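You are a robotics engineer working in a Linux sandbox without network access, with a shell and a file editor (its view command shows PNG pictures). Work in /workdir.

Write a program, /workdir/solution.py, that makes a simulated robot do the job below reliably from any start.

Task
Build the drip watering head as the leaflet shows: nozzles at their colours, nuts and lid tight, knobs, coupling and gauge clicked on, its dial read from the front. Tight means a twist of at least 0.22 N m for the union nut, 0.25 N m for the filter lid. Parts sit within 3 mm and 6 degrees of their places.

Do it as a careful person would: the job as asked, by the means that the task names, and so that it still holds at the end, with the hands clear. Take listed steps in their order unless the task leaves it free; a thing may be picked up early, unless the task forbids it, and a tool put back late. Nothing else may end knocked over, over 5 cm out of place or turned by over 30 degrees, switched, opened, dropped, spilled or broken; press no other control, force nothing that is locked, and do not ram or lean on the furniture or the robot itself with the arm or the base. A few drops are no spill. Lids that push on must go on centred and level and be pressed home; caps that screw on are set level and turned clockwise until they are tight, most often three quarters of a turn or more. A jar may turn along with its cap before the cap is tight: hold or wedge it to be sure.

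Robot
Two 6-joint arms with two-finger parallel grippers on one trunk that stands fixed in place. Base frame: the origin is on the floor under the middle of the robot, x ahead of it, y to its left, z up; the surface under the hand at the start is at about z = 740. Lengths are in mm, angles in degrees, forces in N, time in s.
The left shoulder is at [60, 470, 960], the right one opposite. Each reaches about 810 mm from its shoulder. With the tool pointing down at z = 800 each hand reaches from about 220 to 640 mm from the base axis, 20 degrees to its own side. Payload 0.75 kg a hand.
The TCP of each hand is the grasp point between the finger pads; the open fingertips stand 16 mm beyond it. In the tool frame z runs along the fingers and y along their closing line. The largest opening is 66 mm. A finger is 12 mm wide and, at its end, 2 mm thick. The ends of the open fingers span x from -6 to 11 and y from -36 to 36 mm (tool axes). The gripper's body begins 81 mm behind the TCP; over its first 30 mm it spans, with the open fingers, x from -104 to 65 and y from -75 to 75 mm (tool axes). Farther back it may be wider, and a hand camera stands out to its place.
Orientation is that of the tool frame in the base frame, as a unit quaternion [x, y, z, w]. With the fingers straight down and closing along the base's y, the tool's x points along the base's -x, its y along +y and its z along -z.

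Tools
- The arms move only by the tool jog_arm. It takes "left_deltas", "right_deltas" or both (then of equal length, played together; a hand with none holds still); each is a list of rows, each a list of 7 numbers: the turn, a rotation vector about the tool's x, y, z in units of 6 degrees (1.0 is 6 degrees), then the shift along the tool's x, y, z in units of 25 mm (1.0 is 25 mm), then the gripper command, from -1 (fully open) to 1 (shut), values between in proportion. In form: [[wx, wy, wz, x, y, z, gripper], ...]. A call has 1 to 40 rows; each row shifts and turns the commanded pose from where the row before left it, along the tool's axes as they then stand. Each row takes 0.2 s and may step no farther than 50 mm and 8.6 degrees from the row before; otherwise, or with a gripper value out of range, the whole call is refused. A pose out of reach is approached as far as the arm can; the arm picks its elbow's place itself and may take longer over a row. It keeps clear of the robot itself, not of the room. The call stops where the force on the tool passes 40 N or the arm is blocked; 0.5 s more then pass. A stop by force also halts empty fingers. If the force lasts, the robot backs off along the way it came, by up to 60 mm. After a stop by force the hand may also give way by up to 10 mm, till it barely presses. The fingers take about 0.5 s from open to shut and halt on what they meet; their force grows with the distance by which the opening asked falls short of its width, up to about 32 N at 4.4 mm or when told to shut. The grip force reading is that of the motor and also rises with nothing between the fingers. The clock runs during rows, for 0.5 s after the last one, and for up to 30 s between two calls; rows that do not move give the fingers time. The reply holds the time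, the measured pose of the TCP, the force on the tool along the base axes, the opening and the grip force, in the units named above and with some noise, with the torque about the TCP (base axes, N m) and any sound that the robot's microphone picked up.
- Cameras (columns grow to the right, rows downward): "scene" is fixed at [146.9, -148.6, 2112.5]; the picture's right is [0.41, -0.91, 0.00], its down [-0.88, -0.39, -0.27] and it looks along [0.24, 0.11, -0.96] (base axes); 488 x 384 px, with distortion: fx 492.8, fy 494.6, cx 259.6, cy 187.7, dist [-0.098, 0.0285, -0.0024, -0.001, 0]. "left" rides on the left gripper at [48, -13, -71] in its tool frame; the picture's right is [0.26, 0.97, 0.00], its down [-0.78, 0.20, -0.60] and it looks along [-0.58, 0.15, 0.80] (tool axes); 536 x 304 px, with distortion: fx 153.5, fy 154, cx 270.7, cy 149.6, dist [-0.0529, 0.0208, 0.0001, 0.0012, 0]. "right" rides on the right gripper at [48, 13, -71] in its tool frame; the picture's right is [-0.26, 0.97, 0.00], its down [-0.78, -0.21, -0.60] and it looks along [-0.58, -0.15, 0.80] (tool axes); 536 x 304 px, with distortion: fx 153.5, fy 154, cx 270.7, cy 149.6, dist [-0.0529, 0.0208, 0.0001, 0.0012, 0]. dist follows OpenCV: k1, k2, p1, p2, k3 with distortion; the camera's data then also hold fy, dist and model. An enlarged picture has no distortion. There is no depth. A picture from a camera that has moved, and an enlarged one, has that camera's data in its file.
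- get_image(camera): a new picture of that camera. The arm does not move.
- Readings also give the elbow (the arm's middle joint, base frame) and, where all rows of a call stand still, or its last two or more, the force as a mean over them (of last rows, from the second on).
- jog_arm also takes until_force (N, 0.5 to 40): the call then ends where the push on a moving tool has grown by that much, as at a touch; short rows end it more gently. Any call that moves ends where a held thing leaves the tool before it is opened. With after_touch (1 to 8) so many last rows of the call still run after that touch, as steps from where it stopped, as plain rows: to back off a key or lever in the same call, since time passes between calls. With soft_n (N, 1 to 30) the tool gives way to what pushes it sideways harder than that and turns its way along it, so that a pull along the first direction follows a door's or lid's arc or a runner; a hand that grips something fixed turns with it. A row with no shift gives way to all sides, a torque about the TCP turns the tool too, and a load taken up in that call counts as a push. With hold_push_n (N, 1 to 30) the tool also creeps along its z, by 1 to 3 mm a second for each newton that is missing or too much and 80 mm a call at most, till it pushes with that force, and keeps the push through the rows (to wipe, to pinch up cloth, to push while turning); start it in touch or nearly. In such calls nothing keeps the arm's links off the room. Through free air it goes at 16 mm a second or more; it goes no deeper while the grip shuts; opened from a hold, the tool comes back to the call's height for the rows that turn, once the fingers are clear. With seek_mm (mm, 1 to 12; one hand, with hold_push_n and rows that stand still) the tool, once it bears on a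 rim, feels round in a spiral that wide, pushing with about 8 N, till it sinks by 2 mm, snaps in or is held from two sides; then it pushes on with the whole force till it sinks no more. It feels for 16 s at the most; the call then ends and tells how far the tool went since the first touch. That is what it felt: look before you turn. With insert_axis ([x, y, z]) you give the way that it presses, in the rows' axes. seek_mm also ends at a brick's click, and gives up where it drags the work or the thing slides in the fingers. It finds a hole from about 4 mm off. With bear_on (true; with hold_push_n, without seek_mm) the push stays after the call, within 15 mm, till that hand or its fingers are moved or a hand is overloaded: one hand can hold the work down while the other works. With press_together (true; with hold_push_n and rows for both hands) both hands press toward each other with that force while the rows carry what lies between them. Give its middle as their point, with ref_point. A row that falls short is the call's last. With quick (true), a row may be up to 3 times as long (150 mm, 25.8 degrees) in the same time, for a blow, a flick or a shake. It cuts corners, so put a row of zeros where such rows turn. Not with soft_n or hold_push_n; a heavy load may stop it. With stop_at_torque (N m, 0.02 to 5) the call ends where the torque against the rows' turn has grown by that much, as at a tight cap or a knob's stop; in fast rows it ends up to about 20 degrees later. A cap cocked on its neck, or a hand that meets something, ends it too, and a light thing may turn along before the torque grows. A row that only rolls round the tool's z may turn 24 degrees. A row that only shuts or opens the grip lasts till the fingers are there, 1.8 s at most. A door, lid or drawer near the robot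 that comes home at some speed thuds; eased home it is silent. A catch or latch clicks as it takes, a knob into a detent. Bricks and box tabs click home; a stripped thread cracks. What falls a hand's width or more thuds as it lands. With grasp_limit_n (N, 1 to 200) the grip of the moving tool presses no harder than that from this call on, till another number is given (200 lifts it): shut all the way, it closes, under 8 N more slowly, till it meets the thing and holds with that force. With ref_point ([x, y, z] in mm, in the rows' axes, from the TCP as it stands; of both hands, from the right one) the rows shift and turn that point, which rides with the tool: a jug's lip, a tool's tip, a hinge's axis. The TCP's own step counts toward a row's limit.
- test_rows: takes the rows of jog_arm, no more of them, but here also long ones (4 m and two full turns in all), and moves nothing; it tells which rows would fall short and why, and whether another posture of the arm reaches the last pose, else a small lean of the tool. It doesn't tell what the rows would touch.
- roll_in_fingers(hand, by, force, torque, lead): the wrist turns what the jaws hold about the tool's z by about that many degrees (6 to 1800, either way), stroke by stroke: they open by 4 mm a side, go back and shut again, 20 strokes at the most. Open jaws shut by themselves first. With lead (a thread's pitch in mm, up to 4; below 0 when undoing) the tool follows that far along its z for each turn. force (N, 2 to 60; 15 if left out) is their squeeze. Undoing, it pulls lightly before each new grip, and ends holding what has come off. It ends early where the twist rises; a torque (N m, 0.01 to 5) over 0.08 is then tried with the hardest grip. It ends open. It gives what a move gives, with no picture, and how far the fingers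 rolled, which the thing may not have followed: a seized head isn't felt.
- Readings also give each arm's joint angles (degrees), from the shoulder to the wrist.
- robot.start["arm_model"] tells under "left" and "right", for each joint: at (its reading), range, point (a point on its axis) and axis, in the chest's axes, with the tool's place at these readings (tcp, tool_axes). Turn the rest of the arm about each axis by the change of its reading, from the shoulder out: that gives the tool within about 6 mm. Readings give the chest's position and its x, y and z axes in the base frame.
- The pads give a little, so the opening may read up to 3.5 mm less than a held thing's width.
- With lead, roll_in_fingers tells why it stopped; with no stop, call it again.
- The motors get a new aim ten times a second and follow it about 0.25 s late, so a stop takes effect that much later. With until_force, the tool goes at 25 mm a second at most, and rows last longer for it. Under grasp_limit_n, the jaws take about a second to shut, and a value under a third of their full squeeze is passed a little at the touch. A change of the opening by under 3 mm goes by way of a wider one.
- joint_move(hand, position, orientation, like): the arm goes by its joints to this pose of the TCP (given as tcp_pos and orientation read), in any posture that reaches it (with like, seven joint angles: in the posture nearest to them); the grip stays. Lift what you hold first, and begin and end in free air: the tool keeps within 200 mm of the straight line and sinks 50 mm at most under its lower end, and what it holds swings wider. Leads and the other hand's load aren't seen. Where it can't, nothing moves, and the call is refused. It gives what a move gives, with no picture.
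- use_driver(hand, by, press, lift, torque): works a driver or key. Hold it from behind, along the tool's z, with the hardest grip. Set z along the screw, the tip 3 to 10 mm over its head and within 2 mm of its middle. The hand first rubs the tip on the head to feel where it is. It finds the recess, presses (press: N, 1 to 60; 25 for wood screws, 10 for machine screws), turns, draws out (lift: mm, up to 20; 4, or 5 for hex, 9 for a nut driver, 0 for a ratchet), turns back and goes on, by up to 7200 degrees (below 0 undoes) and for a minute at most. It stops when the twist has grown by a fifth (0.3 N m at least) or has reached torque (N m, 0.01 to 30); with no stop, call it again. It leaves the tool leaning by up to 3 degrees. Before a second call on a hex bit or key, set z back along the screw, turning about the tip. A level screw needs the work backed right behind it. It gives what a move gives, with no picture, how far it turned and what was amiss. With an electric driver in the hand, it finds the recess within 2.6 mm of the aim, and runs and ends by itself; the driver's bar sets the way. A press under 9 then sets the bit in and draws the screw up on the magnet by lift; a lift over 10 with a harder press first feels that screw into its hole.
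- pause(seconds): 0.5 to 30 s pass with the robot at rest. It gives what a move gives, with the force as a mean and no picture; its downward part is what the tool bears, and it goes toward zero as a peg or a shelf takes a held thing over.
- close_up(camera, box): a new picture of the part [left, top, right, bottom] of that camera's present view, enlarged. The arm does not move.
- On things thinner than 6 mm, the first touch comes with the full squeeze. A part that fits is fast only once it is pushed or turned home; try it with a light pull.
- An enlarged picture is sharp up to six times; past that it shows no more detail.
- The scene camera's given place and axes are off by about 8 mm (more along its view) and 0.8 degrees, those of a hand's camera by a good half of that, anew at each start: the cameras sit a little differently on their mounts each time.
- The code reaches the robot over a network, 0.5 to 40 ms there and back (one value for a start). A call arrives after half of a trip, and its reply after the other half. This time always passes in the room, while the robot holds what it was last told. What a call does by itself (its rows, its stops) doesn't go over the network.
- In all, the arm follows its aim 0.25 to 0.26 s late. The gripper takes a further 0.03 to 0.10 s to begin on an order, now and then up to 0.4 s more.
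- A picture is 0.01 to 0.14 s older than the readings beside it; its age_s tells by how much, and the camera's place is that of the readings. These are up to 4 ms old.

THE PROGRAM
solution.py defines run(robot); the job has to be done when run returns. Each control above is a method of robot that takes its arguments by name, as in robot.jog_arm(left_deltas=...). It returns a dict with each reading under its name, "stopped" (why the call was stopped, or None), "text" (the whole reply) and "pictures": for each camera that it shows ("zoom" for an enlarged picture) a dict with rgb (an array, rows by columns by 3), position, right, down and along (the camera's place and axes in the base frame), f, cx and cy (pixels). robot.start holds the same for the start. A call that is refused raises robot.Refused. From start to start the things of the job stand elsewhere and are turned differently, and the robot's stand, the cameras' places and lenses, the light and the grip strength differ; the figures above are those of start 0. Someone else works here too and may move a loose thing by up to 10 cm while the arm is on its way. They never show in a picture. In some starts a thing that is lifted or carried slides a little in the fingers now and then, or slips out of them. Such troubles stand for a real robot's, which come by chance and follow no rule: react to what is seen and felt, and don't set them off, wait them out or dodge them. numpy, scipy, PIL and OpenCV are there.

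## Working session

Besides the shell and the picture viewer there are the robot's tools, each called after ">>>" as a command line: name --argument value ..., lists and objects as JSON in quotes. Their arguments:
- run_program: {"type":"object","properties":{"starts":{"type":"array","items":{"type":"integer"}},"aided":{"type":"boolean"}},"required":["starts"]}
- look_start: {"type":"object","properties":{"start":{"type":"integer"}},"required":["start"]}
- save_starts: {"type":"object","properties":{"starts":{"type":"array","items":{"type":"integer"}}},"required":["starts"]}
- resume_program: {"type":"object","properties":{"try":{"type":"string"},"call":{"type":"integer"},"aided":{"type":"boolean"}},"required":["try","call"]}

Start 0 reads:
time_s: 0.0
left_tcp_pos: [265.8, 114.6, 1075.6]
left_orientation: [0.001, 1.0, 0.006, -0.004]
left_wrist_force: [0.1, 0.2, -0.2]
left_torque: [0.04, 0.06, -0.02]
left_finger_gap: 65.9
left_grasp_force: 0.1
left_joint angles: [60.0, 11.0, 0.0, 72.9, 0.0, 97.0, 59.8]
left_elbow: [118.0, 370.1, 1243.0]
right_tcp_pos: [393.4, -136.7, 962.9]
right_orientation: [-0.003, 1.0, -0.006, -0.005]
right_wrist_force: [-0.1, -0.4, -0.3]
right_torque: [0.02, 0.03, 0.03]
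right_finger_gap: 65.9
right_grasp_force: 0.0
right_joint angles: [45.0, 24.4, 0.0, 74.4, 0.0, 82.1, 44.7]
right_elbow: [185.8, -344.1, 1209.0]
chest position: [0.1, -0.0, 960.0]
chest axes: [[1.0, 0.0, 0.0], [0.0, 1.0, 0.0], [0.0, 0.0, 1.0]]
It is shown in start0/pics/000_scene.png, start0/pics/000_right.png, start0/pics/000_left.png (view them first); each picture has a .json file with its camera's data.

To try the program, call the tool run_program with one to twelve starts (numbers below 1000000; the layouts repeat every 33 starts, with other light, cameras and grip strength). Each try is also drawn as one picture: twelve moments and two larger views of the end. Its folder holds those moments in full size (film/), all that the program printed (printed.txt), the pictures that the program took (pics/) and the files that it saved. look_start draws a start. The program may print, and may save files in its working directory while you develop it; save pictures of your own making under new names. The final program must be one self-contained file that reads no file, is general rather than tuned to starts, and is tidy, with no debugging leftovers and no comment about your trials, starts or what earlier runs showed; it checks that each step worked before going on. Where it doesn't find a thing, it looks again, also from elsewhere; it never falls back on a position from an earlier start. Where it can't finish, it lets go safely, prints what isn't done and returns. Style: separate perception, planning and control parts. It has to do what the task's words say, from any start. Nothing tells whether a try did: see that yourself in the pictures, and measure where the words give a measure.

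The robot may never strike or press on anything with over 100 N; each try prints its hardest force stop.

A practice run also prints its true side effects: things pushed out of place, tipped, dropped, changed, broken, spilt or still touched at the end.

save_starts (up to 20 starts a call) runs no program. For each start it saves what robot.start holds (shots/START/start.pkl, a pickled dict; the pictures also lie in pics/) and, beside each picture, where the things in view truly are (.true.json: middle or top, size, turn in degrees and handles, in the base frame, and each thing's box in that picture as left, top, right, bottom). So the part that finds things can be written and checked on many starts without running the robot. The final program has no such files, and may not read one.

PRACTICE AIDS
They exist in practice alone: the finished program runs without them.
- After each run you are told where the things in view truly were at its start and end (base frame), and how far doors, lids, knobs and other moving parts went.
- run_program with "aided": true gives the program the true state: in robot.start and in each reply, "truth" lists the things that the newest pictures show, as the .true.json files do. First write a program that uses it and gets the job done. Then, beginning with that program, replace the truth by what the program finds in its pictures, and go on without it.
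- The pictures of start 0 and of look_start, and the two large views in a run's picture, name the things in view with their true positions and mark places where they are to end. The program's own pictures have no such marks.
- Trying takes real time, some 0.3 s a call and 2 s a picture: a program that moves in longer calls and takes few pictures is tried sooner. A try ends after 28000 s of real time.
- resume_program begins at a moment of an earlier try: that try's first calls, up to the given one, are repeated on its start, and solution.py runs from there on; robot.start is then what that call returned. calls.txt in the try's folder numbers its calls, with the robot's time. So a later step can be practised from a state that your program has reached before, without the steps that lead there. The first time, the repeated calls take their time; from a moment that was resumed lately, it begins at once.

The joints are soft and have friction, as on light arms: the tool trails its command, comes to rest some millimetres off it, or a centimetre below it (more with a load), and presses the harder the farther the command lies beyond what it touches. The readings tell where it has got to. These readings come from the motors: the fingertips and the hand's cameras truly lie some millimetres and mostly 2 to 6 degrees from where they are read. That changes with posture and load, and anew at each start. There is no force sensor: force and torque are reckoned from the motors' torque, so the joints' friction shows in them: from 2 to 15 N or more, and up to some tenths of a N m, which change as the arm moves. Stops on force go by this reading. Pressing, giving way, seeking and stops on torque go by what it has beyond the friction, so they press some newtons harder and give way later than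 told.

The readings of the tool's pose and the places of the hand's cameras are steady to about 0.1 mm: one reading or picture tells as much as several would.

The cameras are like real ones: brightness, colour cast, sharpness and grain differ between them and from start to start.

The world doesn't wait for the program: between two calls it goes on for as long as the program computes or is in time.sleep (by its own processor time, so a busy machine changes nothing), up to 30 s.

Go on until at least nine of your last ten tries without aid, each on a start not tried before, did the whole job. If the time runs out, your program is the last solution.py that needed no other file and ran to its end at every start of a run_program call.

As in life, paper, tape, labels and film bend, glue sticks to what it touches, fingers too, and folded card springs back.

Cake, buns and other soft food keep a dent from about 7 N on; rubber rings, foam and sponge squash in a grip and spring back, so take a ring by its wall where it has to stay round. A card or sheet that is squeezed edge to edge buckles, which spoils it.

```bash
cd /workdir; ls -laR . | head -100; cat start0/pics/*.json; nproc; free -g; python3 -c "import cv2, numpy, scipy; print(cv2.__version__, numpy.__version__, scipy.__version__)"
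```

```text
.:
total 16
drwxr-xr-x  4 agent agent 4096 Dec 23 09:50 .
drwxr-xr-x 22 root  root  4096 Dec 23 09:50 ..
drwxr-xr-x  2 agent agent 4096 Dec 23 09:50 pics
drwxr-xr-x  3 agent agent 4096 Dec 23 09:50 start0

./pics:
total 8
drwxr-xr-x 2 agent agent 4096 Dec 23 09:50 .
drwxr-xr-x 4 agent agent 4096 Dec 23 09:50 ..

./start0:
total 12
drwxr-xr-x 3 agent agent 4096 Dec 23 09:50 .
drwxr-xr-x 4 agent agent 4096 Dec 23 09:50 ..
drwxr-xr-x 2 agent agent 4096 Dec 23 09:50 pics

./start0/pics:
total 800
drwxr-xr-x 2 agent agent   4096 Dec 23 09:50 .
drwxr-xr-x 3 agent agent   4096 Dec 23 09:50 ..
-rw-r--r-- 1 agent agent    271 Jan  1  1970 000_left.json
-rw-r--r-- 1 agent agent 240510 Jan  1  1970 000_left.png
-rw-r--r-- 1 agent agent    276 Jan  1  1970 000_right.json
-rw-r--r-- 1 agent agent 237077 Jan  1  1970 000_right.png
-rw-r--r-- 1 agent agent    274 Jan  1  1970 000_scene.json
-rw-r--r-- 1 agent agent 317592 Jan  1  1970 000_scene.png
{"position": [217.4, 100.8, 1147.8], "right": [-0.2539, 0.9672, 0.013], "down": [0.7797, 0.1967, 0.5945], "along": [0.5723, 0.161, -0.804], "f": 153.5, "cx": 270.7, "cy": 149.6, "fy": 154.0, "dist": [-0.0529, 0.0208, 0.0001, 0.0012, 0], "model": "radial", "age_s": 0.034}{"position": [346.1, -123.7, 1034.9], "right": [0.2503, 0.968, -0.0144], "down": [0.7827, -0.1935, 0.5916], "along": [0.5699, -0.1594, -0.8061], "f": 153.5, "cx": 270.7, "cy": 149.6, "fy": 154.0, "dist": [-0.0529, 0.0208, 0.0001, 0.0012, 0], "model": "radial", "age_s": 0.033}{"position": [146.9, -148.6, 2112.5], "right": [0.4071, -0.9134, 0.0], "down": [-0.8806, -0.3925, -0.2654], "along": [0.2424, 0.108, -0.9641], "f": 492.8, "cx": 259.6, "cy": 187.7, "fy": 494.6, "dist": [-0.098, 0.0285, -0.0024, -0.001, 0], "model": "radial", "age_s": 0.048}2
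               total        used        free      shared  buff/cache   available
Mem:               3           0           3           0           0           3
Swap:              0           0           0
4.12.0 2.3.5 1.16.1
```

View /workdir/start0/pics/000_scene.png

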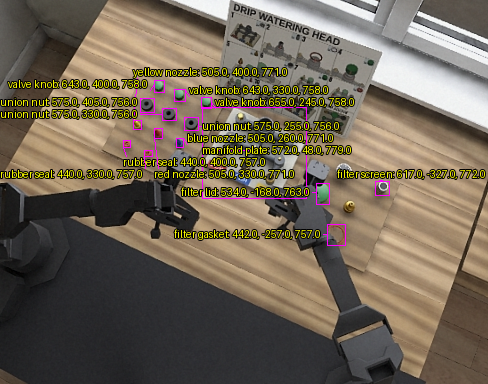

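View /workdir/start0/pics/000_right.png

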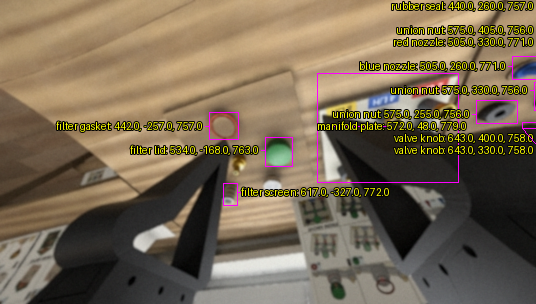

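View /workdir/start0/pics/000_left.png

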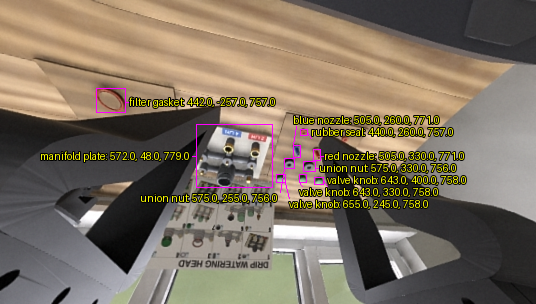

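>>> save_starts --starts '[0,1,2,3,4,5,6,7,8,9,10,11,12,13,14,15,16,17,18,19]'

```text
shots/0: start.pkl, pics/000_scene.true.json, pics/000_right.true.json, pics/000_left.true.json
shots/1: start.pkl, pics/000_scene.true.json, pics/000_right.true.json, pics/000_left.true.json
shots/2: start.pkl, pics/000_scene.true.json, pics/000_right.true.json, pics/000_left.true.json
shots/3: start.pkl, pics/000_scene.true.json, pics/000_right.true.json, pics/000_left.true.json
shots/4: start.pkl, pics/000_scene.true.json, pics/000_right.true.json, pics/000_left.true.json
shots/5: start.pkl, pics/000_scene.true.json, pics/000_right.true.json, pics/000_left.true.json
shots/6: start.pkl, pics/000_scene.true.json, pics/000_right.true.json, pics/000_left.true.json
shots/7: start.pkl, pics/000_scene.true.json, pics/000_right.true.json, pics/000_left.true.json
shots/8: start.pkl, pics/000_scene.true.json, pics/000_right.true.json, pics/000_left.true.json
shots/9: start.pkl, pics/000_scene.true.json, pics/000_right.true.json, pics/000_left.true.json
shots/10: start.pkl, pics/000_scene.true.json, pics/000_right.true.json, pics/000_left.true.json
shots/11: start.pkl, pics/000_scene.true.json, pics/000_right.true.json, pics/000_left.true.json
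shots/12: start.pkl, pics/000_scene.true.json, pics/000_right.true.json, pics/000_left.true.json
shots/13: start.pkl, pics/000_scene.true.json, pics/000_right.true.json, pics/000_left.true.json
shots/14: start.pkl, pics/000_scene.true.json, pics/000_right.true.json, pics/000_left.true.json
shots/15: start.pkl, pics/000_scene.true.json, pics/000_right.true.json, pics/000_left.true.json
shots/16: start.pkl, pics/000_scene.true.json, pics/000_right.true.json, pics/000_left.true.json
shots/17: start.pkl, pics/000_scene.true.json, pics/000_right.true.json, pics/000_left.true.json
shots/18: start.pkl, pics/000_scene.true.json, pics/000_right.true.json, pics/000_left.true.json
shots/19: start.pkl, pics/000_scene.true.json, pics/000_right.true.json, pics/000_left.true.json
```

>>> look_start --start 1

```text
time_s: 0.0
left_tcp_pos: [290.8, 749.3, 1002.2]
left_orientation: [-0.002, 1.0, -0.011, -0.009]
left_wrist_force: [-0.5, -0.6, -0.2]
left_torque: [-0.02, 0.0, 0.0]
left_finger_gap: 66.1
left_grasp_force: 0.1
left_joint angles: [-50.4, 2.5, 0.0, 98.1, -0.1, 81.0, -50.3]
left_elbow: [106.0, 526.0, 1256.9]
right_tcp_pos: [343.5, -74.6, 963.2]
right_orientation: [-0.003, 1.0, -0.007, -0.006]
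right_wrist_force: [0.7, 0.6, -0.1]
right_torque: [-0.02, 0.04, -0.07]
right_finger_gap: 66.1
right_grasp_force: 0.1
right_joint angles: [54.3, 27.7, 0.0, 69.1, 0.1, 84.3, 54.0]
right_elbow: [172.0, -314.0, 1198.1]
chest position: [-0.1, -0.1, 960.2]
chest axes: [[1.0, 0.0, 0.0], [0.0, 1.0, 0.0], [0.0, 0.0, 1.0]]
pictures: runs/002_start1/pics/000_scene.png, runs/002_start1/pics/000_right.png, runs/002_start1/pics/000_left.png
```

```bash
cd /workdir; cat shots/0/pics/000_scene.true.json; echo; ls shots/0 shots/0/pics; python3 -c "
import pickle
s=pickle.load(open('shots/0/start.pkl','rb'))
for k,v in s.items():
    if k=='pictures':
        for c,p in v.items(): print(c,{a:(b if a!='rgb' else b.shape) for a,b in p.items()})
    else: print(k,repr(v))
"
```

```text
{"time_s": 0.0, "things": [{"name": "manifold plate", "centre": [572.0, 48.0, 779.0], "size": [240.0, 200.0, 79.0], "yaw": -92.0, "tilt": 0, "foot_top_z": [740.0, 819.0], "box": [202, 107, 306, 198]}, {"name": "rubber seal", "centre": [440.0, 400.0, 757.0], "size": [20.0, 20.0, 5.0], "yaw": -90.0, "tilt": 0, "foot_top_z": [755.0, 760.0], "box": [123, 140, 130, 147]}, {"name": "red nozzle", "centre": [505.0, 330.0, 771.0], "size": [20.0, 20.0, 46.0], "yaw": -90.0, "tilt": 0, "foot_top_z": [748.0, 794.0], "box": [154, 128, 162, 138]}, {"name": "rubber seal", "centre": [440.0, 330.0, 757.0], "size": [20.0, 20.0, 5.0], "yaw": -90.0, "tilt": 0, "foot_top_z": [755.0, 760.0], "box": [144, 150, 152, 156]}, {"name": "blue nozzle", "centre": [505.0, 260.0, 771.0], "size": [20.0, 20.0, 46.0], "yaw": -90.0, "tilt": 0, "foot_top_z": [748.0, 794.0], "box": [176, 138, 183, 147]}, {"name": "rubber seal", "centre": [440.0, 260.0, 757.0], "size": [20.0, 20.0, 5.0], "yaw": -90.0, "tilt": 0, "foot_top_z": [755.0, 760.0]}, {"name":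 "yellow nozzle", "centre": [505.0, 400.0, 771.0], "size": [20.0, 20.0, 46.0], "yaw": -90.0, "tilt": 0, "foot_top_z": [748.0, 794.0], "box": [133, 120, 141, 129]}, {"name": "filter screen", "centre": [617.0, -327.0, 772.0], "size": [28.0, 28.0, 48.0], "yaw": -9.0, "tilt": 0, "foot_top_z": [748.0, 796.0], "box": [375, 181, 389, 195]}, {"name": "filter gasket", "centre": [442.0, -257.0, 757.0], "size": [58.0, 58.0, 4.0], "yaw": -91.0, "tilt": 0, "foot_top_z": [755.0, 759.0], "box": [327, 224, 345, 245]}, {"name": "union nut", "centre": [575.0, 405.0, 756.0], "size": [36.0, 36.0, 16.0], "yaw": -90.0, "tilt": 0, "foot_top_z": [748.0, 764.0], "box": [140, 98, 154, 112]}, {"name": "valve knob", "centre": [643.0, 400.0, 758.0], "size": [28.0, 28.0, 20.0], "yaw": -90.0, "tilt": 0, "foot_top_z": [748.0, 768.0], "box": [154, 80, 164, 92]}, {"name": "union nut", "centre": [575.0, 330.0, 756.0], "size": [36.0, 36.0, 16.0], "yaw": -90.0, "tilt": 0, "foot_top_z": [748.0, 764.0], "box": [162, 108, 176, 120]}, {"name": "valve knob", "centre": [643.0, 330.0, 758.0], "size": [28.0, 28.0, 20.0], "yaw": -90.0, "tilt": 0, "foot_top_z": [748.0, 768.0], "box": [174, 89, 185, 101]}, {"name": "union nut", "centre": [575.0, 255.0, 756.0], "size": [36.0, 36.0, 16.0], "yaw": -90.0, "tilt": 0, "foot_top_z": [748.0, 764.0], "box": [184, 117, 198, 130]}, {"name": "valve knob", "centre": [655.0, 245.0, 758.0], "size": [28.0, 28.0, 20.0], "yaw": 162.0, "tilt": 0, "foot_top_z": [748.0, 768.0], "box": [201, 97, 211, 108]}, {"name": "filter lid", "centre": [534.0, -168.0, 763.0], "size": [58.0, 58.0, 30.0], "yaw": -91.0, "tilt": 0, "foot_top_z": [748.0, 778.0], "box": [316, 183, 329, 204]}]}
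shots/0:
pics
start.pkl

shots/0/pics:
000_left.json
000_left.png
000_left.true.json
000_right.json
000_right.png
000_right.true.json
000_scene.json
000_scene.png
000_scene.true.json
stopped None
text 'time_s: 0.0\nleft_tcp_pos: [265.8, 114.6, 1075.6]\nleft_orientation: [0.001, 1.0, 0.006, -0.004]\nleft_wrist_force: [0.1, 0.2, -0.2]\nleft_torque: [0.04, 0.06, -0.02]\nleft_finger_gap: 65.9\nleft_grasp_force: 0.1\nleft_joint angles: [60.0, 11.0, 0.0, 72.9, 0.0, 97.0, 59.8]\nleft_elbow: [118.0, 370.1, 1243.0]\nright_tcp_pos: [393.4, -136.7, 962.9]\nright_orientation: [-0.003, 1.0, -0.006, -0.005]\nright_wrist_force: [-0.1, -0.4, -0.3]\nright_torque: [0.02, 0.03, 0.03]\nright_finger_gap: 65.9\nright_grasp_force: 0.0\nright_joint angles: [45.0, 24.4, 0.0, 74.4, 0.0, 82.1, 44.7]\nright_elbow: [185.8, -344.1, 1209.0]\nchest position: [0.1, -0.0, 960.0]\nchest axes: [[1.0, 0.0, 0.0], [0.0, 1.0, 0.0], [0.0, 0.0, 1.0]]'
time_s 0.0
left_tcp_pos [265.8, 114.6, 1075.6]
left_orientation [0.001, 1.0, 0.006, -0.004]
left_wrist_force [0.1, 0.2, -0.2]
left_torque [0.04, 0.06, -0.02]
left_finger_gap 65.9
left_grasp_force 0.1
left_joint angles [60.0, 11.0, 0.0, 72.9, 0.0, 97.0, 59.8]
left_elbow [118.0, 370.1, 1243.0]
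right_tcp_pos [393.4, -136.7, 962.9]
right_orientation [-0.003, 1.0, -0.006, -0.005]
right_wrist_force [-0.1, -0.4, -0.3]
right_torque [0.02, 0.03, 0.03]
right_finger_gap 65.9
right_grasp_force 0.0
right_joint angles [45.0, 24.4, 0.0, 74.4, 0.0, 82.1, 44.7]
right_elbow [185.8, -344.1, 1209.0]
chest position [0.1, -0.0, 960.0]
chest axes [[1.0, 0.0, 0.0], [0.0, 1.0, 0.0], [0.0, 0.0, 1.0]]
scene {'position': array([ 146.9, -148.6, 2112.5]), 'right': array([ 0.4071, -0.9134,  0.    ]), 'down': array([-0.8806, -0.3925, -0.2654]), 'along': array([ 0.2424,  0.108 , -0.9641]), 'f': 492.8, 'cx': 259.6, 'cy': 187.7, 'fy': 494.6, 'dist': array([-0.098 ,  0.0285, -0.0024, -0.001 ,  0.    ]), 'model': 'radial', 'age_s': 0.048, 'rgb': (384, 488, 3)}
right {'position': array([ 346.1, -123.7, 1034.9]), 'right': array([ 0.2503,  0.968 , -0.0144]), 'down': array([ 0.7827, -0.1935,  0.5916]), 'along': array([ 0.5699, -0.1594, -0.8061]), 'f': 153.5, 'cx': 270.7, 'cy': 149.6, 'fy': 154.0, 'dist': array([-0.0529,  0.0208,  0.0001,  0.0012,  0.    ]), 'model': 'radial', 'age_s': 0.033, 'rgb': (304, 536, 3)}
left {'position': array([ 217.4,  100.8, 1147.8]), 'right': array([-0.2539,  0.9672,  0.013 ]), 'down': array([0.7797, 0.1967, 0.5945]), 'along': array([ 0.5723,  0.161 , -0.804 ]), 'f': 153.5, 'cx': 270.7, 'cy': 149.6, 'fy': 154.0, 'dist': array([-0.0529,  0.0208,  0.0001,  0.0012,  0.    ]), 'model': 'radial', 'age_s': 0.034, 'rgb': (304, 536, 3)}
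arm_model {'left': {'at': [59.95, 10.96, 0.0, 72.91, 0.0, 96.96, 59.75], 'range': [[-175.0, 175.0], [-104.0, 70.0], [0.0, 0.0], [2.0, 178.0], [-175.0, 175.0], [-105.0, 126.0], [-175.0, 175.0]], 'point': [[60.0, 470.0, -48.0], [60.0, 470.0, 0.0], [60.0, 470.0, 0.0], [117.8, 370.0, 283.2], [217.4, 197.9, 304.6], [267.2, 111.8, 315.3], [266.4, 113.2, 210.5]], 'axis': [[0.0, 0.0, -1.0], [0.8656, 0.5007, 0.0], [0.0, 0.0, 0.0], [0.8656, 0.5007, 0.0], [-0.4979, 0.8606, -0.1068], [0.8656, 0.5007, 0.0], [0.0073, -0.0125, 0.9999]], 'slides': [False, False, False, False, False, False, False], 'tcp': [265.8, 114.4, 115.5], 'tool_axes': [[-1.0, 0.0026, 0.0065], [0.0027, 0.9999, 0.0125], [-0.0065, 0.0125, -0.9999]]}, 'right': {'at': [44.99, 24.39, 0.0, 74.41, -0.02, 82.14, 44.67], 'range': [[-175.0, 175.0], [-104.0, 70.0], [0.0, 0.0], [2.0, 178.0], [-175.0, 175.0], [-105.0, 126.0], [-175.0, 175.0]], 'point': [[60.0, -470.0, -48.1], [60.0, -470.0, 0.0], [60.0, -470.0, 0.0], [186.0, -344.1, 248.6], [325.8, -204.3, 218.0], [395.7, -134.5, 202.7], [394.5, -135.7, 98.0]], 'axis': [[0.0, 0.0, 1.0], [-0.707, 0.7072, 0.0], [0.0, 0.0, 0.0], [-0.707, 0.7072, 0.0], [0.6989, 0.6987, -0.153], [-0.707, 0.7072, -0.0003], [-0.0114, -0.0118, -0.9999]], 'slides': [False, False, False, False, False, False, False], 'tcp': [393.4, -136.8, 3.0], 'tool_axes': [[-0.9999, -0.0048, 0.0107], [-0.0049, 0.9999, -0.0118], [-0.0106, -0.0118, -0.9999]]}}
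```

View /workdir/runs/002_start1/pics/000_scene.png

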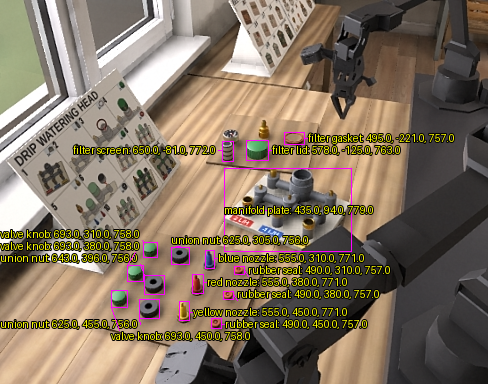

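```bash
cd /workdir; mkdir -p dev; cat > dev/mont.py <<'E'
import pickle,cv2,numpy as np,sys
def load(i): return pickle.load(open(f'/workdir/shots/{i}/start.pkl','rb'))
ids=[int(a) for a in sys.argv[2:]]
ims=[]
for i in ids:
    s=load(i); p=s['pictures']['scene']; im=p['rgb'][:,:,::-1].copy()
    cv2.putText(im,str(i),(5,25),0,0.9,(0,255,255),2); 
    print(i,im.shape,p['position'],p['along'],p['f'])
    ims.append(cv2.resize(im,(488,384)))
while len(ims)%4: ims.append(ims[0]*0)
cv2.imwrite(sys.argv[1],np.vstack([np.hstack(ims[i:i+4]) for i in range(0,len(ims),4)]))
E
python3 dev/mont.py dev/m1.png 0 1 2 3 4 5 6 7 8 9 10 11;python3 dev/mont.py dev/m2.png 12 13 14 15 16 17 18 19
```

```text
0 (384, 488, 3) [ 146.9 -148.6 2112.5] [ 0.2424  0.108  -0.9641] 492.8
1 (384, 488, 3) [ 246.4  985.9 1527. ] [ 0.2205 -0.7624 -0.6084] 492.8
2 (384, 488, 3) [ 252.5  782.1 1380.3] [ 0.2409 -0.7529 -0.6125] 429.1
3 (384, 488, 3) [  97.2 1068.8 1502.3] [ 0.3306 -0.7772 -0.5354] 492.8
4 (384, 488, 3) [ 170.4 -535.7 1634.5] [ 0.3068  0.4899 -0.816 ] 380.7
5 (384, 488, 3) [  82.   558.5 1540.5] [ 0.3876 -0.5246 -0.758 ] 423.1
6 (384, 488, 3) [ 271.3  771.5 1407.7] [ 0.2635 -0.7216 -0.6402] 429.6
7 (384, 488, 3) [  96.3  761.6 1388.3] [ 0.4815 -0.6111 -0.6283] 492.8
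8 (384, 488, 3) [ 182.5  699.6 1380.7] [ 0.2986 -0.7537 -0.5854] 446.6
9 (384, 488, 3) [-1.0000e-01  8.6950e+02  1.9727e+03] [ 0.2627 -0.5344 -0.8034] 451.8
10 (384, 488, 3) [  43.5  656.9 1690.1] [ 0.3535 -0.4371 -0.827 ] 366.8
11 (384, 488, 3) [ 256.8 -573.1 1442.3] [ 0.2294  0.7189 -0.6562] 404.3
12 (384, 488, 3) [ 127.   679.4 1414.6] [ 0.4255 -0.6466 -0.6332] 469.9
13 (384, 488, 3) [ 140.4 -315.5 1622.8] [ 0.3625  0.4655 -0.8074] 396.6
14 (384, 488, 3) [ 132.9  765.  1693.1] [ 0.2537 -0.5928 -0.7643] 492.8
15 (384, 488, 3) [ 133.1  767.  1399.6] [ 0.4021 -0.6737 -0.6201] 434.8
16 (384, 488, 3) [ 126.9  733.1 1371.7] [ 0.4355 -0.6761 -0.5943] 445.6
17 (384, 488, 3) [ 266.2  409.8 1906.2] [ 0.1981 -0.2868 -0.9373] 483.5
18 (384, 488, 3) [ 290.1 -443.5 1609.4] [ 0.2137  0.5293 -0.8211] 375.2
19 (384, 488, 3) [  90.9  678.8 1711.6] [ 0.2709 -0.4745 -0.8376] 376.3
```

View /workdir/dev/m1.png

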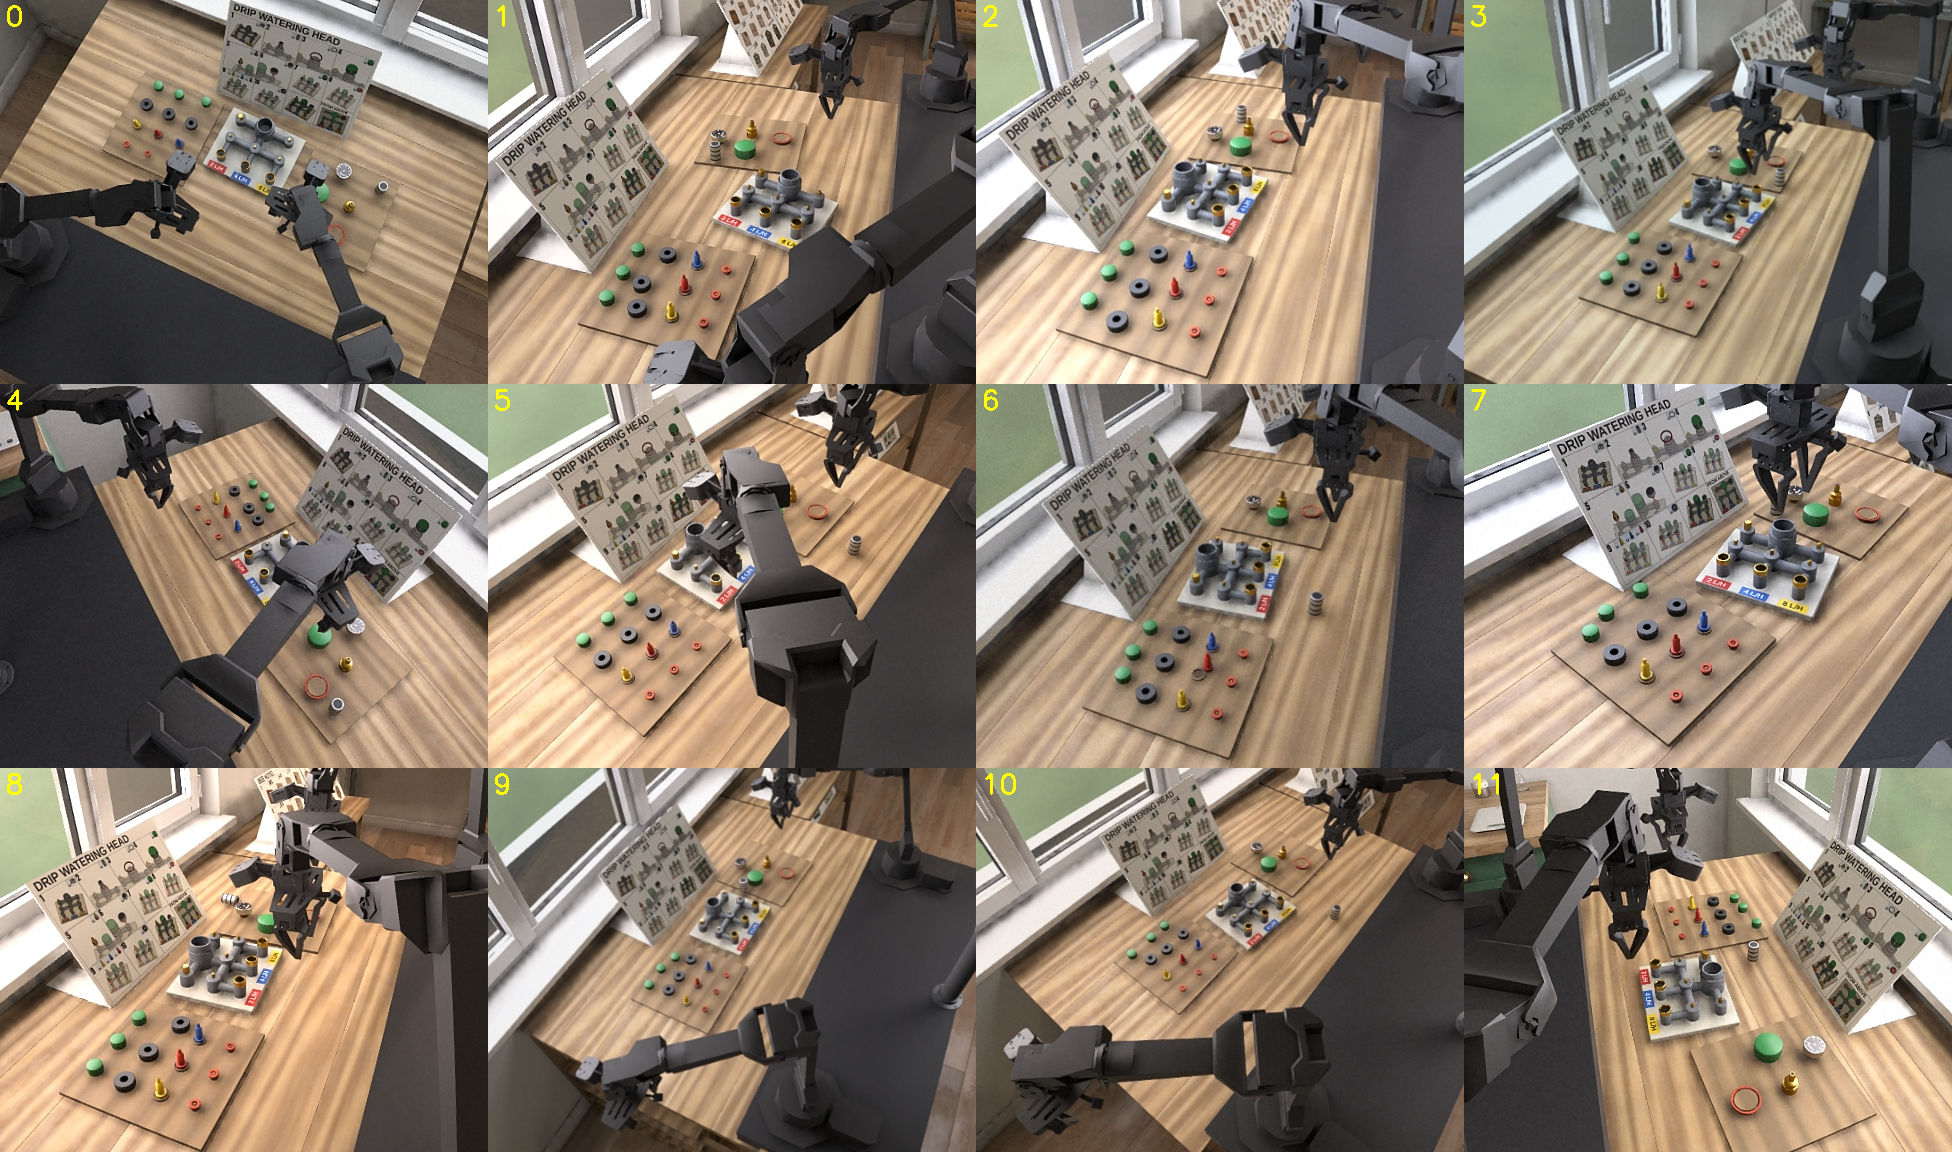

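View /workdir/dev/m2.png

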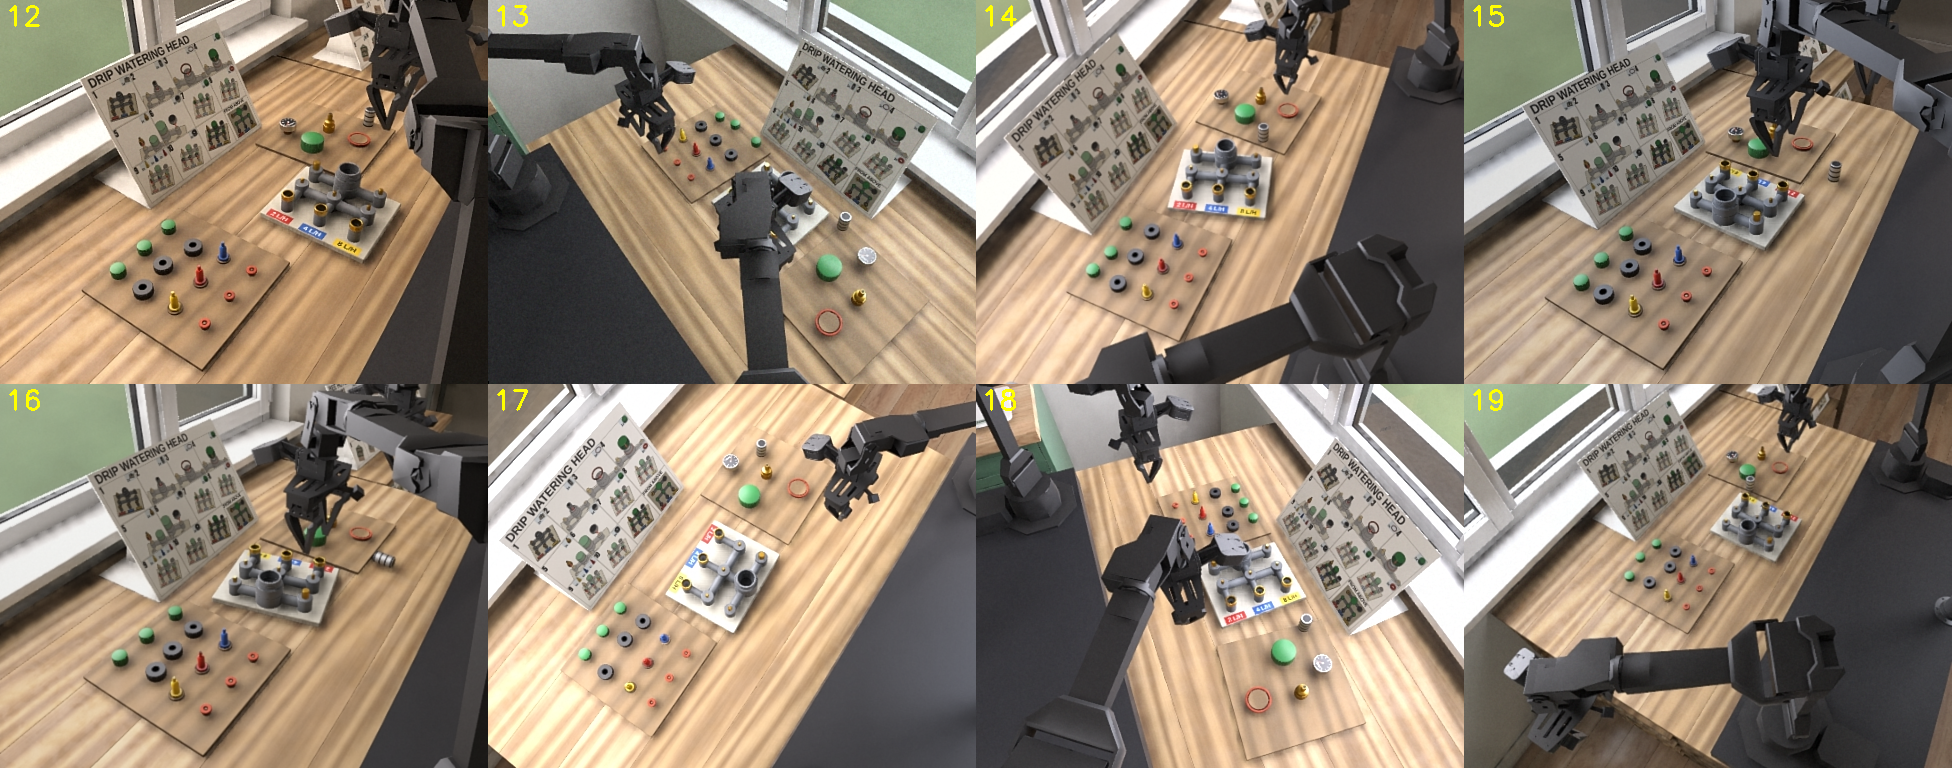

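>>> save_starts --starts '[20,21,22,23,24,25,26,27,28,29,30,31,32,33,34,35,36,37,38,39]'

```text
shots/20: start.pkl, pics/000_scene.true.json, pics/000_right.true.json, pics/000_left.true.json
shots/21: start.pkl, pics/000_scene.true.json, pics/000_right.true.json, pics/000_left.true.json
shots/22: start.pkl, pics/000_scene.true.json, pics/000_right.true.json, pics/000_left.true.json
shots/23: start.pkl, pics/000_scene.true.json, pics/000_right.true.json, pics/000_left.true.json
shots/24: start.pkl, pics/000_scene.true.json, pics/000_right.true.json, pics/000_left.true.json
shots/25: start.pkl, pics/000_scene.true.json, pics/000_right.true.json, pics/000_left.true.json
shots/26: start.pkl, pics/000_scene.true.json, pics/000_right.true.json, pics/000_left.true.json
shots/27: start.pkl, pics/000_scene.true.json, pics/000_right.true.json, pics/000_left.true.json
shots/28: start.pkl, pics/000_scene.true.json, pics/000_right.true.json, pics/000_left.true.json
shots/29: start.pkl, pics/000_scene.true.json, pics/000_right.true.json, pics/000_left.true.json
shots/30: start.pkl, pics/000_scene.true.json, pics/000_right.true.json, pics/000_left.true.json
shots/31: start.pkl, pics/000_scene.true.json, pics/000_right.true.json, pics/000_left.true.json
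shots/32: start.pkl, pics/000_scene.true.json, pics/000_right.true.json, pics/000_left.true.json
shots/33: start.pkl, pics/000_scene.true.json, pics/000_right.true.json, pics/000_left.true.json
shots/34: start.pkl, pics/000_scene.true.json, pics/000_right.true.json, pics/000_left.true.json
shots/35: start.pkl, pics/000_scene.true.json, pics/000_right.true.json, pics/000_left.true.json
shots/36: start.pkl, pics/000_scene.true.json, pics/000_right.true.json, pics/000_left.true.json
shots/37: start.pkl, pics/000_scene.true.json, pics/000_right.true.json, pics/000_left.true.json
shots/38: start.pkl, pics/000_scene.true.json, pics/000_right.true.json, pics/000_left.true.json
shots/39: start.pkl, pics/000_scene.true.json, pics/000_right.true.json, pics/000_left.true.json
```

```bash
cd /workdir; python3 dev/mont.py dev/m3.png 20 21 22 23 24 25 26 27 28 29 30 31 >/dev/null; python3 dev/mont.py dev/m4.png 32 33 34 35 36 37 38 39 > /dev/null; python3 - <<'E'
import json,pickle
for i in range(36):
    th={}
    for c in ['scene','left','right']:
        for t in json.load(open(f'shots/{i}/pics/000_{c}.true.json'))['things']:
            th[(t['name'],tuple(t['centre']))]=t
    s=pickle.load(open(f'shots/{i}/start.pkl','rb'))
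    o=[]
    for (n,c),t in sorted(th.items()):
        if n in('manifold plate','filter screen','filter lid','red nozzle') or n not in ('rubber seal','union nut','valve knob','blue nozzle','yellow nozzle','filter gasket') or t['tilt']:
            o.append(f"{n.split()[-1]}{[int(x) for x in c]} y{t['yaw']:.0f} t{t['tilt']}")
    print(i,'; '.join(o), 'L',[int(x) for x in s['left_tcp_pos']],'R',[int(x) for x in s['right_tcp_pos']], [round(v) for v in s['arm_model']['left']['point'][1]], [round(v) for v in s['chest position']])
E
```

```text
0 lid[534, -168, 763] y-91 t0; screen[617, -327, 772] y-9 t0; plate[572, 48, 779] y-92 t0; nozzle[505, 330, 771] y-90 t0 L [265, 114, 1075] R [393, -136, 962] [60, 470, 0] [0, 0, 960]
1 lid[578, -125, 763] y-86 t0; screen[650, -81, 772] y143 t0; plate[435, 94, 779] y166 t0; nozzle[555, 380, 771] y-90 t0 L [290, 749, 1002] R [343, -74, 963] [60, 470, 0] [0, 0, 960]
2 lid[534, -171, 763] y-87 t0; screen[580, -333, 772] y160 t0; plate[541, 46, 779] y-97 t0; nozzle[505, 330, 771] y-90 t0 L [330, 122, 1011] R [261, -122, 1078] [60, 470, 0] [0, 0, 960]
3 lid[545, -170, 763] y-90 t0; screen[408, -143, 772] y-26 t0; plate[506, 44, 779] y-96 t0; nozzle[505, 330, 771] y-90 t0 L [376, 179, 994] R [272, -94, 1065] [60, 470, 0] [0, 0, 960]
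4 lid[502, -262, 763] y-83 t0; screen[429, -425, 772] y55 t0; plate[532, -44, 779] y-89 t0; nozzle[505, 230, 771] y-90 t0 L [279, 73, 1082] R [433, -290, 1002] [60, 470, 0] [0, 0, 960]
5 lid[545, -170, 763] y-90 t0; screen[308, -200, 764] y-153 t0; plate[563, 39, 779] y-89 t0; nozzle[505, 330, 771] y-90 t0 L [380, 172, 991] R [336, -104, 1038] [60, 470, 0] [0, 0, 960]
6 lid[503, -227, 763] y0 t0; screen[334, 84, 764] y106 t0; plate[536, 41, 779] y-86 t0; nozzle[494, 310, 771] y-174 t0 L [323, 140, 1052] R [335, -106, 1033] [60, 470, 0] [0, 0, 960]
7 lid[537, -119, 763] y-89 t0; screen[624, -86, 772] y14 t0; plate[510, 101, 779] y-166 t0; nozzle[505, 380, 771] y-90 t0 L [400, 239, 1033] R [336, -104, 991] [60, 470, 0] [0, 0, 960]
8 lid[529, -275, 763] y-87 t0; screen[688, -377, 754] y90 t90; plate[548, -61, 779] y-86 t0; nozzle[505, 230, 771] y-90 t0 L [344, 70, 962] R [391, -209, 1007] [60, 470, 0] [0, 0, 960]
9 lid[544, -271, 763] y-94 t0; screen[564, -212, 772] y-23 t0; plate[533, -52, 779] y-91 t0; nozzle[505, 230, 771] y-90 t0 L [354, 679, 994] R [468, -344, 1001] [60, 470, 0] [0, 0, 960]
10 lid[595, -220, 763] y-90 t0; screen[287, -171, 764] y85 t0; plate[513, -6, 779] y-95 t0; nozzle[555, 280, 771] y-90 t0 L [334, 707, 1036] R [328, -127, 1047] [60, 470, 0] [0, 0, 960]
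11 lid[514, -114, 763] y-87 t0; screen[599, 183, 764] y169 t0; plate[394, 100, 779] y-94 t0; nozzle[504, 384, 771] y-91 t0 L [418, 283, 1035] R [282, -58, 1061] [60, 470, 0] [0, 0, 960]
12 lid[545, -220, 763] y-90 t0; screen[469, -405, 772] y15 t0; plate[395, -32, 779] y179 t0; nozzle[505, 280, 771] y-90 t0 L [281, 64, 1077] R [264, -115, 1068] [60, 470, 0] [0, 0, 960]
13 lid[536, -121, 763] y-90 t0; screen[652, -59, 772] y-93 t0; coupling[536, -216, 774] y-90 t0; plate[545, 100, 779] y-86 t0; nozzle[505, 380, 771] y-90 t0 L [339, 243, 1032] R [344, -72, 988] [60, 470, 0] [0, 0, 960]
14 lid[523, -209, 763] y178 t0; screen[445, -147, 772] y-13 t0; plate[485, 40, 779] y-165 t0; nozzle[506, 321, 771] y-91 t0 L [319, 724, 1048] R [386, -155, 964] [60, 470, 0] [0, 0, 960]
15 lid[545, -120, 763] y-90 t0; screen[332, -119, 764] y-162 t0; plate[487, 90, 779] y-2 t0; nozzle[505, 380, 771] y-90 t0 L [339, 243, 1058] R [283, -53, 1047] [60, 470, 0] [0, 0, 960]
16 lid[534, -171, 763] y-90 t0; screen[349, -183, 754] y86 t90; plate[518, 40, 779] y13 t0; nozzle[505, 330, 771] y-90 t0 L [375, 181, 1001] R [337, -101, 1044] [60, 470, 0] [0, 0, 960]
17 lid[594, -123, 763] y158 t0; screen[648, -263, 772] y-50 t0; plate[527, 96, 779] y94 t0; nozzle[550, 384, 771] y-90 t0 L [290, 751, 1061] R [339, -95, 1025] [60, 470, 0] [0, 0, 960]
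18 lid[535, -164, 763] y-97 t0; screen[617, -118, 772] y123 t0; plate[544, 56, 779] y0 t0; nozzle[505, 330, 771] y-90 t0 L [355, 220, 1073] R [337, -101, 1016] [60, 470, 0] [0, 0, 960]
19 lid[545, -270, 763] y-90 t0; screen[505, -212, 772] y-86 t0; plate[406, -71, 779] y-1 t0; nozzle[505, 230, 771] y-90 t0 L [361, 672, 1044] R [372, -188, 1023] [60, 470, 0] [0, 0, 960]
20 lid[536, -155, 763] y120 t0; screen[361, -187, 764] y-83 t0; plate[533, 44, 779] y-89 t0; nozzle[505, 330, 771] y-90 t0 L [268, 105, 1070] R [276, -81, 1045] [60, 470, 0] [0, 0, 960]
21 lid[526, -164, 763] y-90 t0; screen[389, -123, 772] y-177 t0; plate[541, 49, 779] y-87 t0; nozzle[505, 330, 771] y-90 t0 L [312, 730, 1030] R [325, -137, 1061] [60, 470, 0] [0, 0, 960]
22 lid[534, -257, 763] y-89 t0; screen[327, -211, 764] y-12 t0; plate[492, -47, 779] y-168 t0; nozzle[505, 230, 771] y-90 t0 L [355, 679, 1050] R [362, -206, 1026] [60, 470, 0] [0, 0, 960]
23 lid[545, -170, 763] y-90 t0; screen[350, 122, 764] y-8 t0; plate[525, 38, 779] y-86 t0; nozzle[498, 324, 771] y-88 t0 L [317, 155, 1049] R [376, -178, 1008] [60, 470, 0] [0, 0, 960]
24 lid[545, -170, 763] y-90 t0; screen[336, 70, 764] y-154 t0; plate[534, 49, 779] y-87 t0; nozzle[505, 330, 771] y-90 t0 L [326, 134, 1032] R [326, -133, 1033] [60, 470, 0] [0, 0, 960]
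25 lid[545, -170, 763] y-90 t0; screen[643, -281, 772] y87 t0; plate[363, 45, 779] y98 t0; nozzle[522, 347, 771] y-162 t0 L [427, 264, 999] R [327, -129, 1001] [60, 470, 0] [0, 0, 960]
26 lid[545, -170, 763] y-90 t0; screen[342, -150, 764] y-104 t0; plate[518, 43, 779] y-87 t0; nozzle[505, 330, 771] y-90 t0 L [320, 148, 1044] R [330, -122, 1015] [60, 470, 0] [0, 0, 960]
27 lid[509, -166, 763] y-154 t0; screen[562, -333, 772] y-53 t0; plate[542, 46, 779] y-90 t0; nozzle[505, 330, 771] y-90 t0 L [328, 127, 1006] R [335, -106, 985] [60, 470, 0] [0, 0, 960]
28 lid[545, -120, 763] y-90 t0; screen[379, -7, 764] y-122 t0; plate[536, 96, 779] y-97 t0; nozzle[520, 361, 771] y113 t0 L [380, 283, 1078] R [340, -89, 1034] [60, 470, 0] [0, 0, 960]
29 lid[595, -220, 763] y-90 t0; screen[586, 37, 764] y50 t0; plate[400, -3, 779] y-83 t0; nozzle[555, 280, 771] y-90 t0 L [392, 139, 964] R [323, -140, 1028] [60, 470, 0] [0, 0, 960]
30 lid[540, -152, 763] y-13 t0; screen[370, 40, 764] y-36 t0; plate[556, 52, 779] y-88 t0; nozzle[505, 330, 771] y-90 t0 L [324, 140, 1059] R [335, -106, 1024] [60, 470, 0] [0, 0, 960]
31 lid[545, -170, 763] y-90 t0; screen[423, -349, 772] y13 t0; plate[449, 47, 779] y-95 t0; nozzle[505, 330, 771] y-90 t0 L [312, 731, 1078] R [383, -163, 964] [60, 470, 0] [0, 0, 960]
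32 lid[545, -220, 763] y-90 t0; screen[635, -337, 772] y-152 t0; plate[491, -11, 779] y-89 t0; nozzle[525, 261, 771] y-77 t0 L [277, 81, 1051] R [322, -143, 1038] [60, 470, 0] [0, 0, 960]
33 lid[534, -168, 763] y-91 t0; screen[618, -326, 772] y-9 t0; plate[572, 48, 779] y-92 t0; nozzle[505, 330, 771] y-90 t0 L [309, 171, 1074] R [326, -132, 1052] [60, 470, 0] [0, 0, 960]
34 lid[578, -124, 763] y-86 t0; screen[650, -81, 772] y143 t0; plate[435, 94, 779] y166 t0; nozzle[555, 380, 771] y-90 t0 L [425, 287, 1005] R [277, -76, 1062] [60, 470, 0] [0, 0, 960]
35 lid[534, -171, 763] y-87 t0; screen[580, -333, 772] y160 t0; plate[541, 46, 779] y-97 t0; nozzle[505, 330, 771] y-90 t0 L [356, 217, 1049] R [277, -78, 1082] [60, 470, 0] [0, 0, 960]
```

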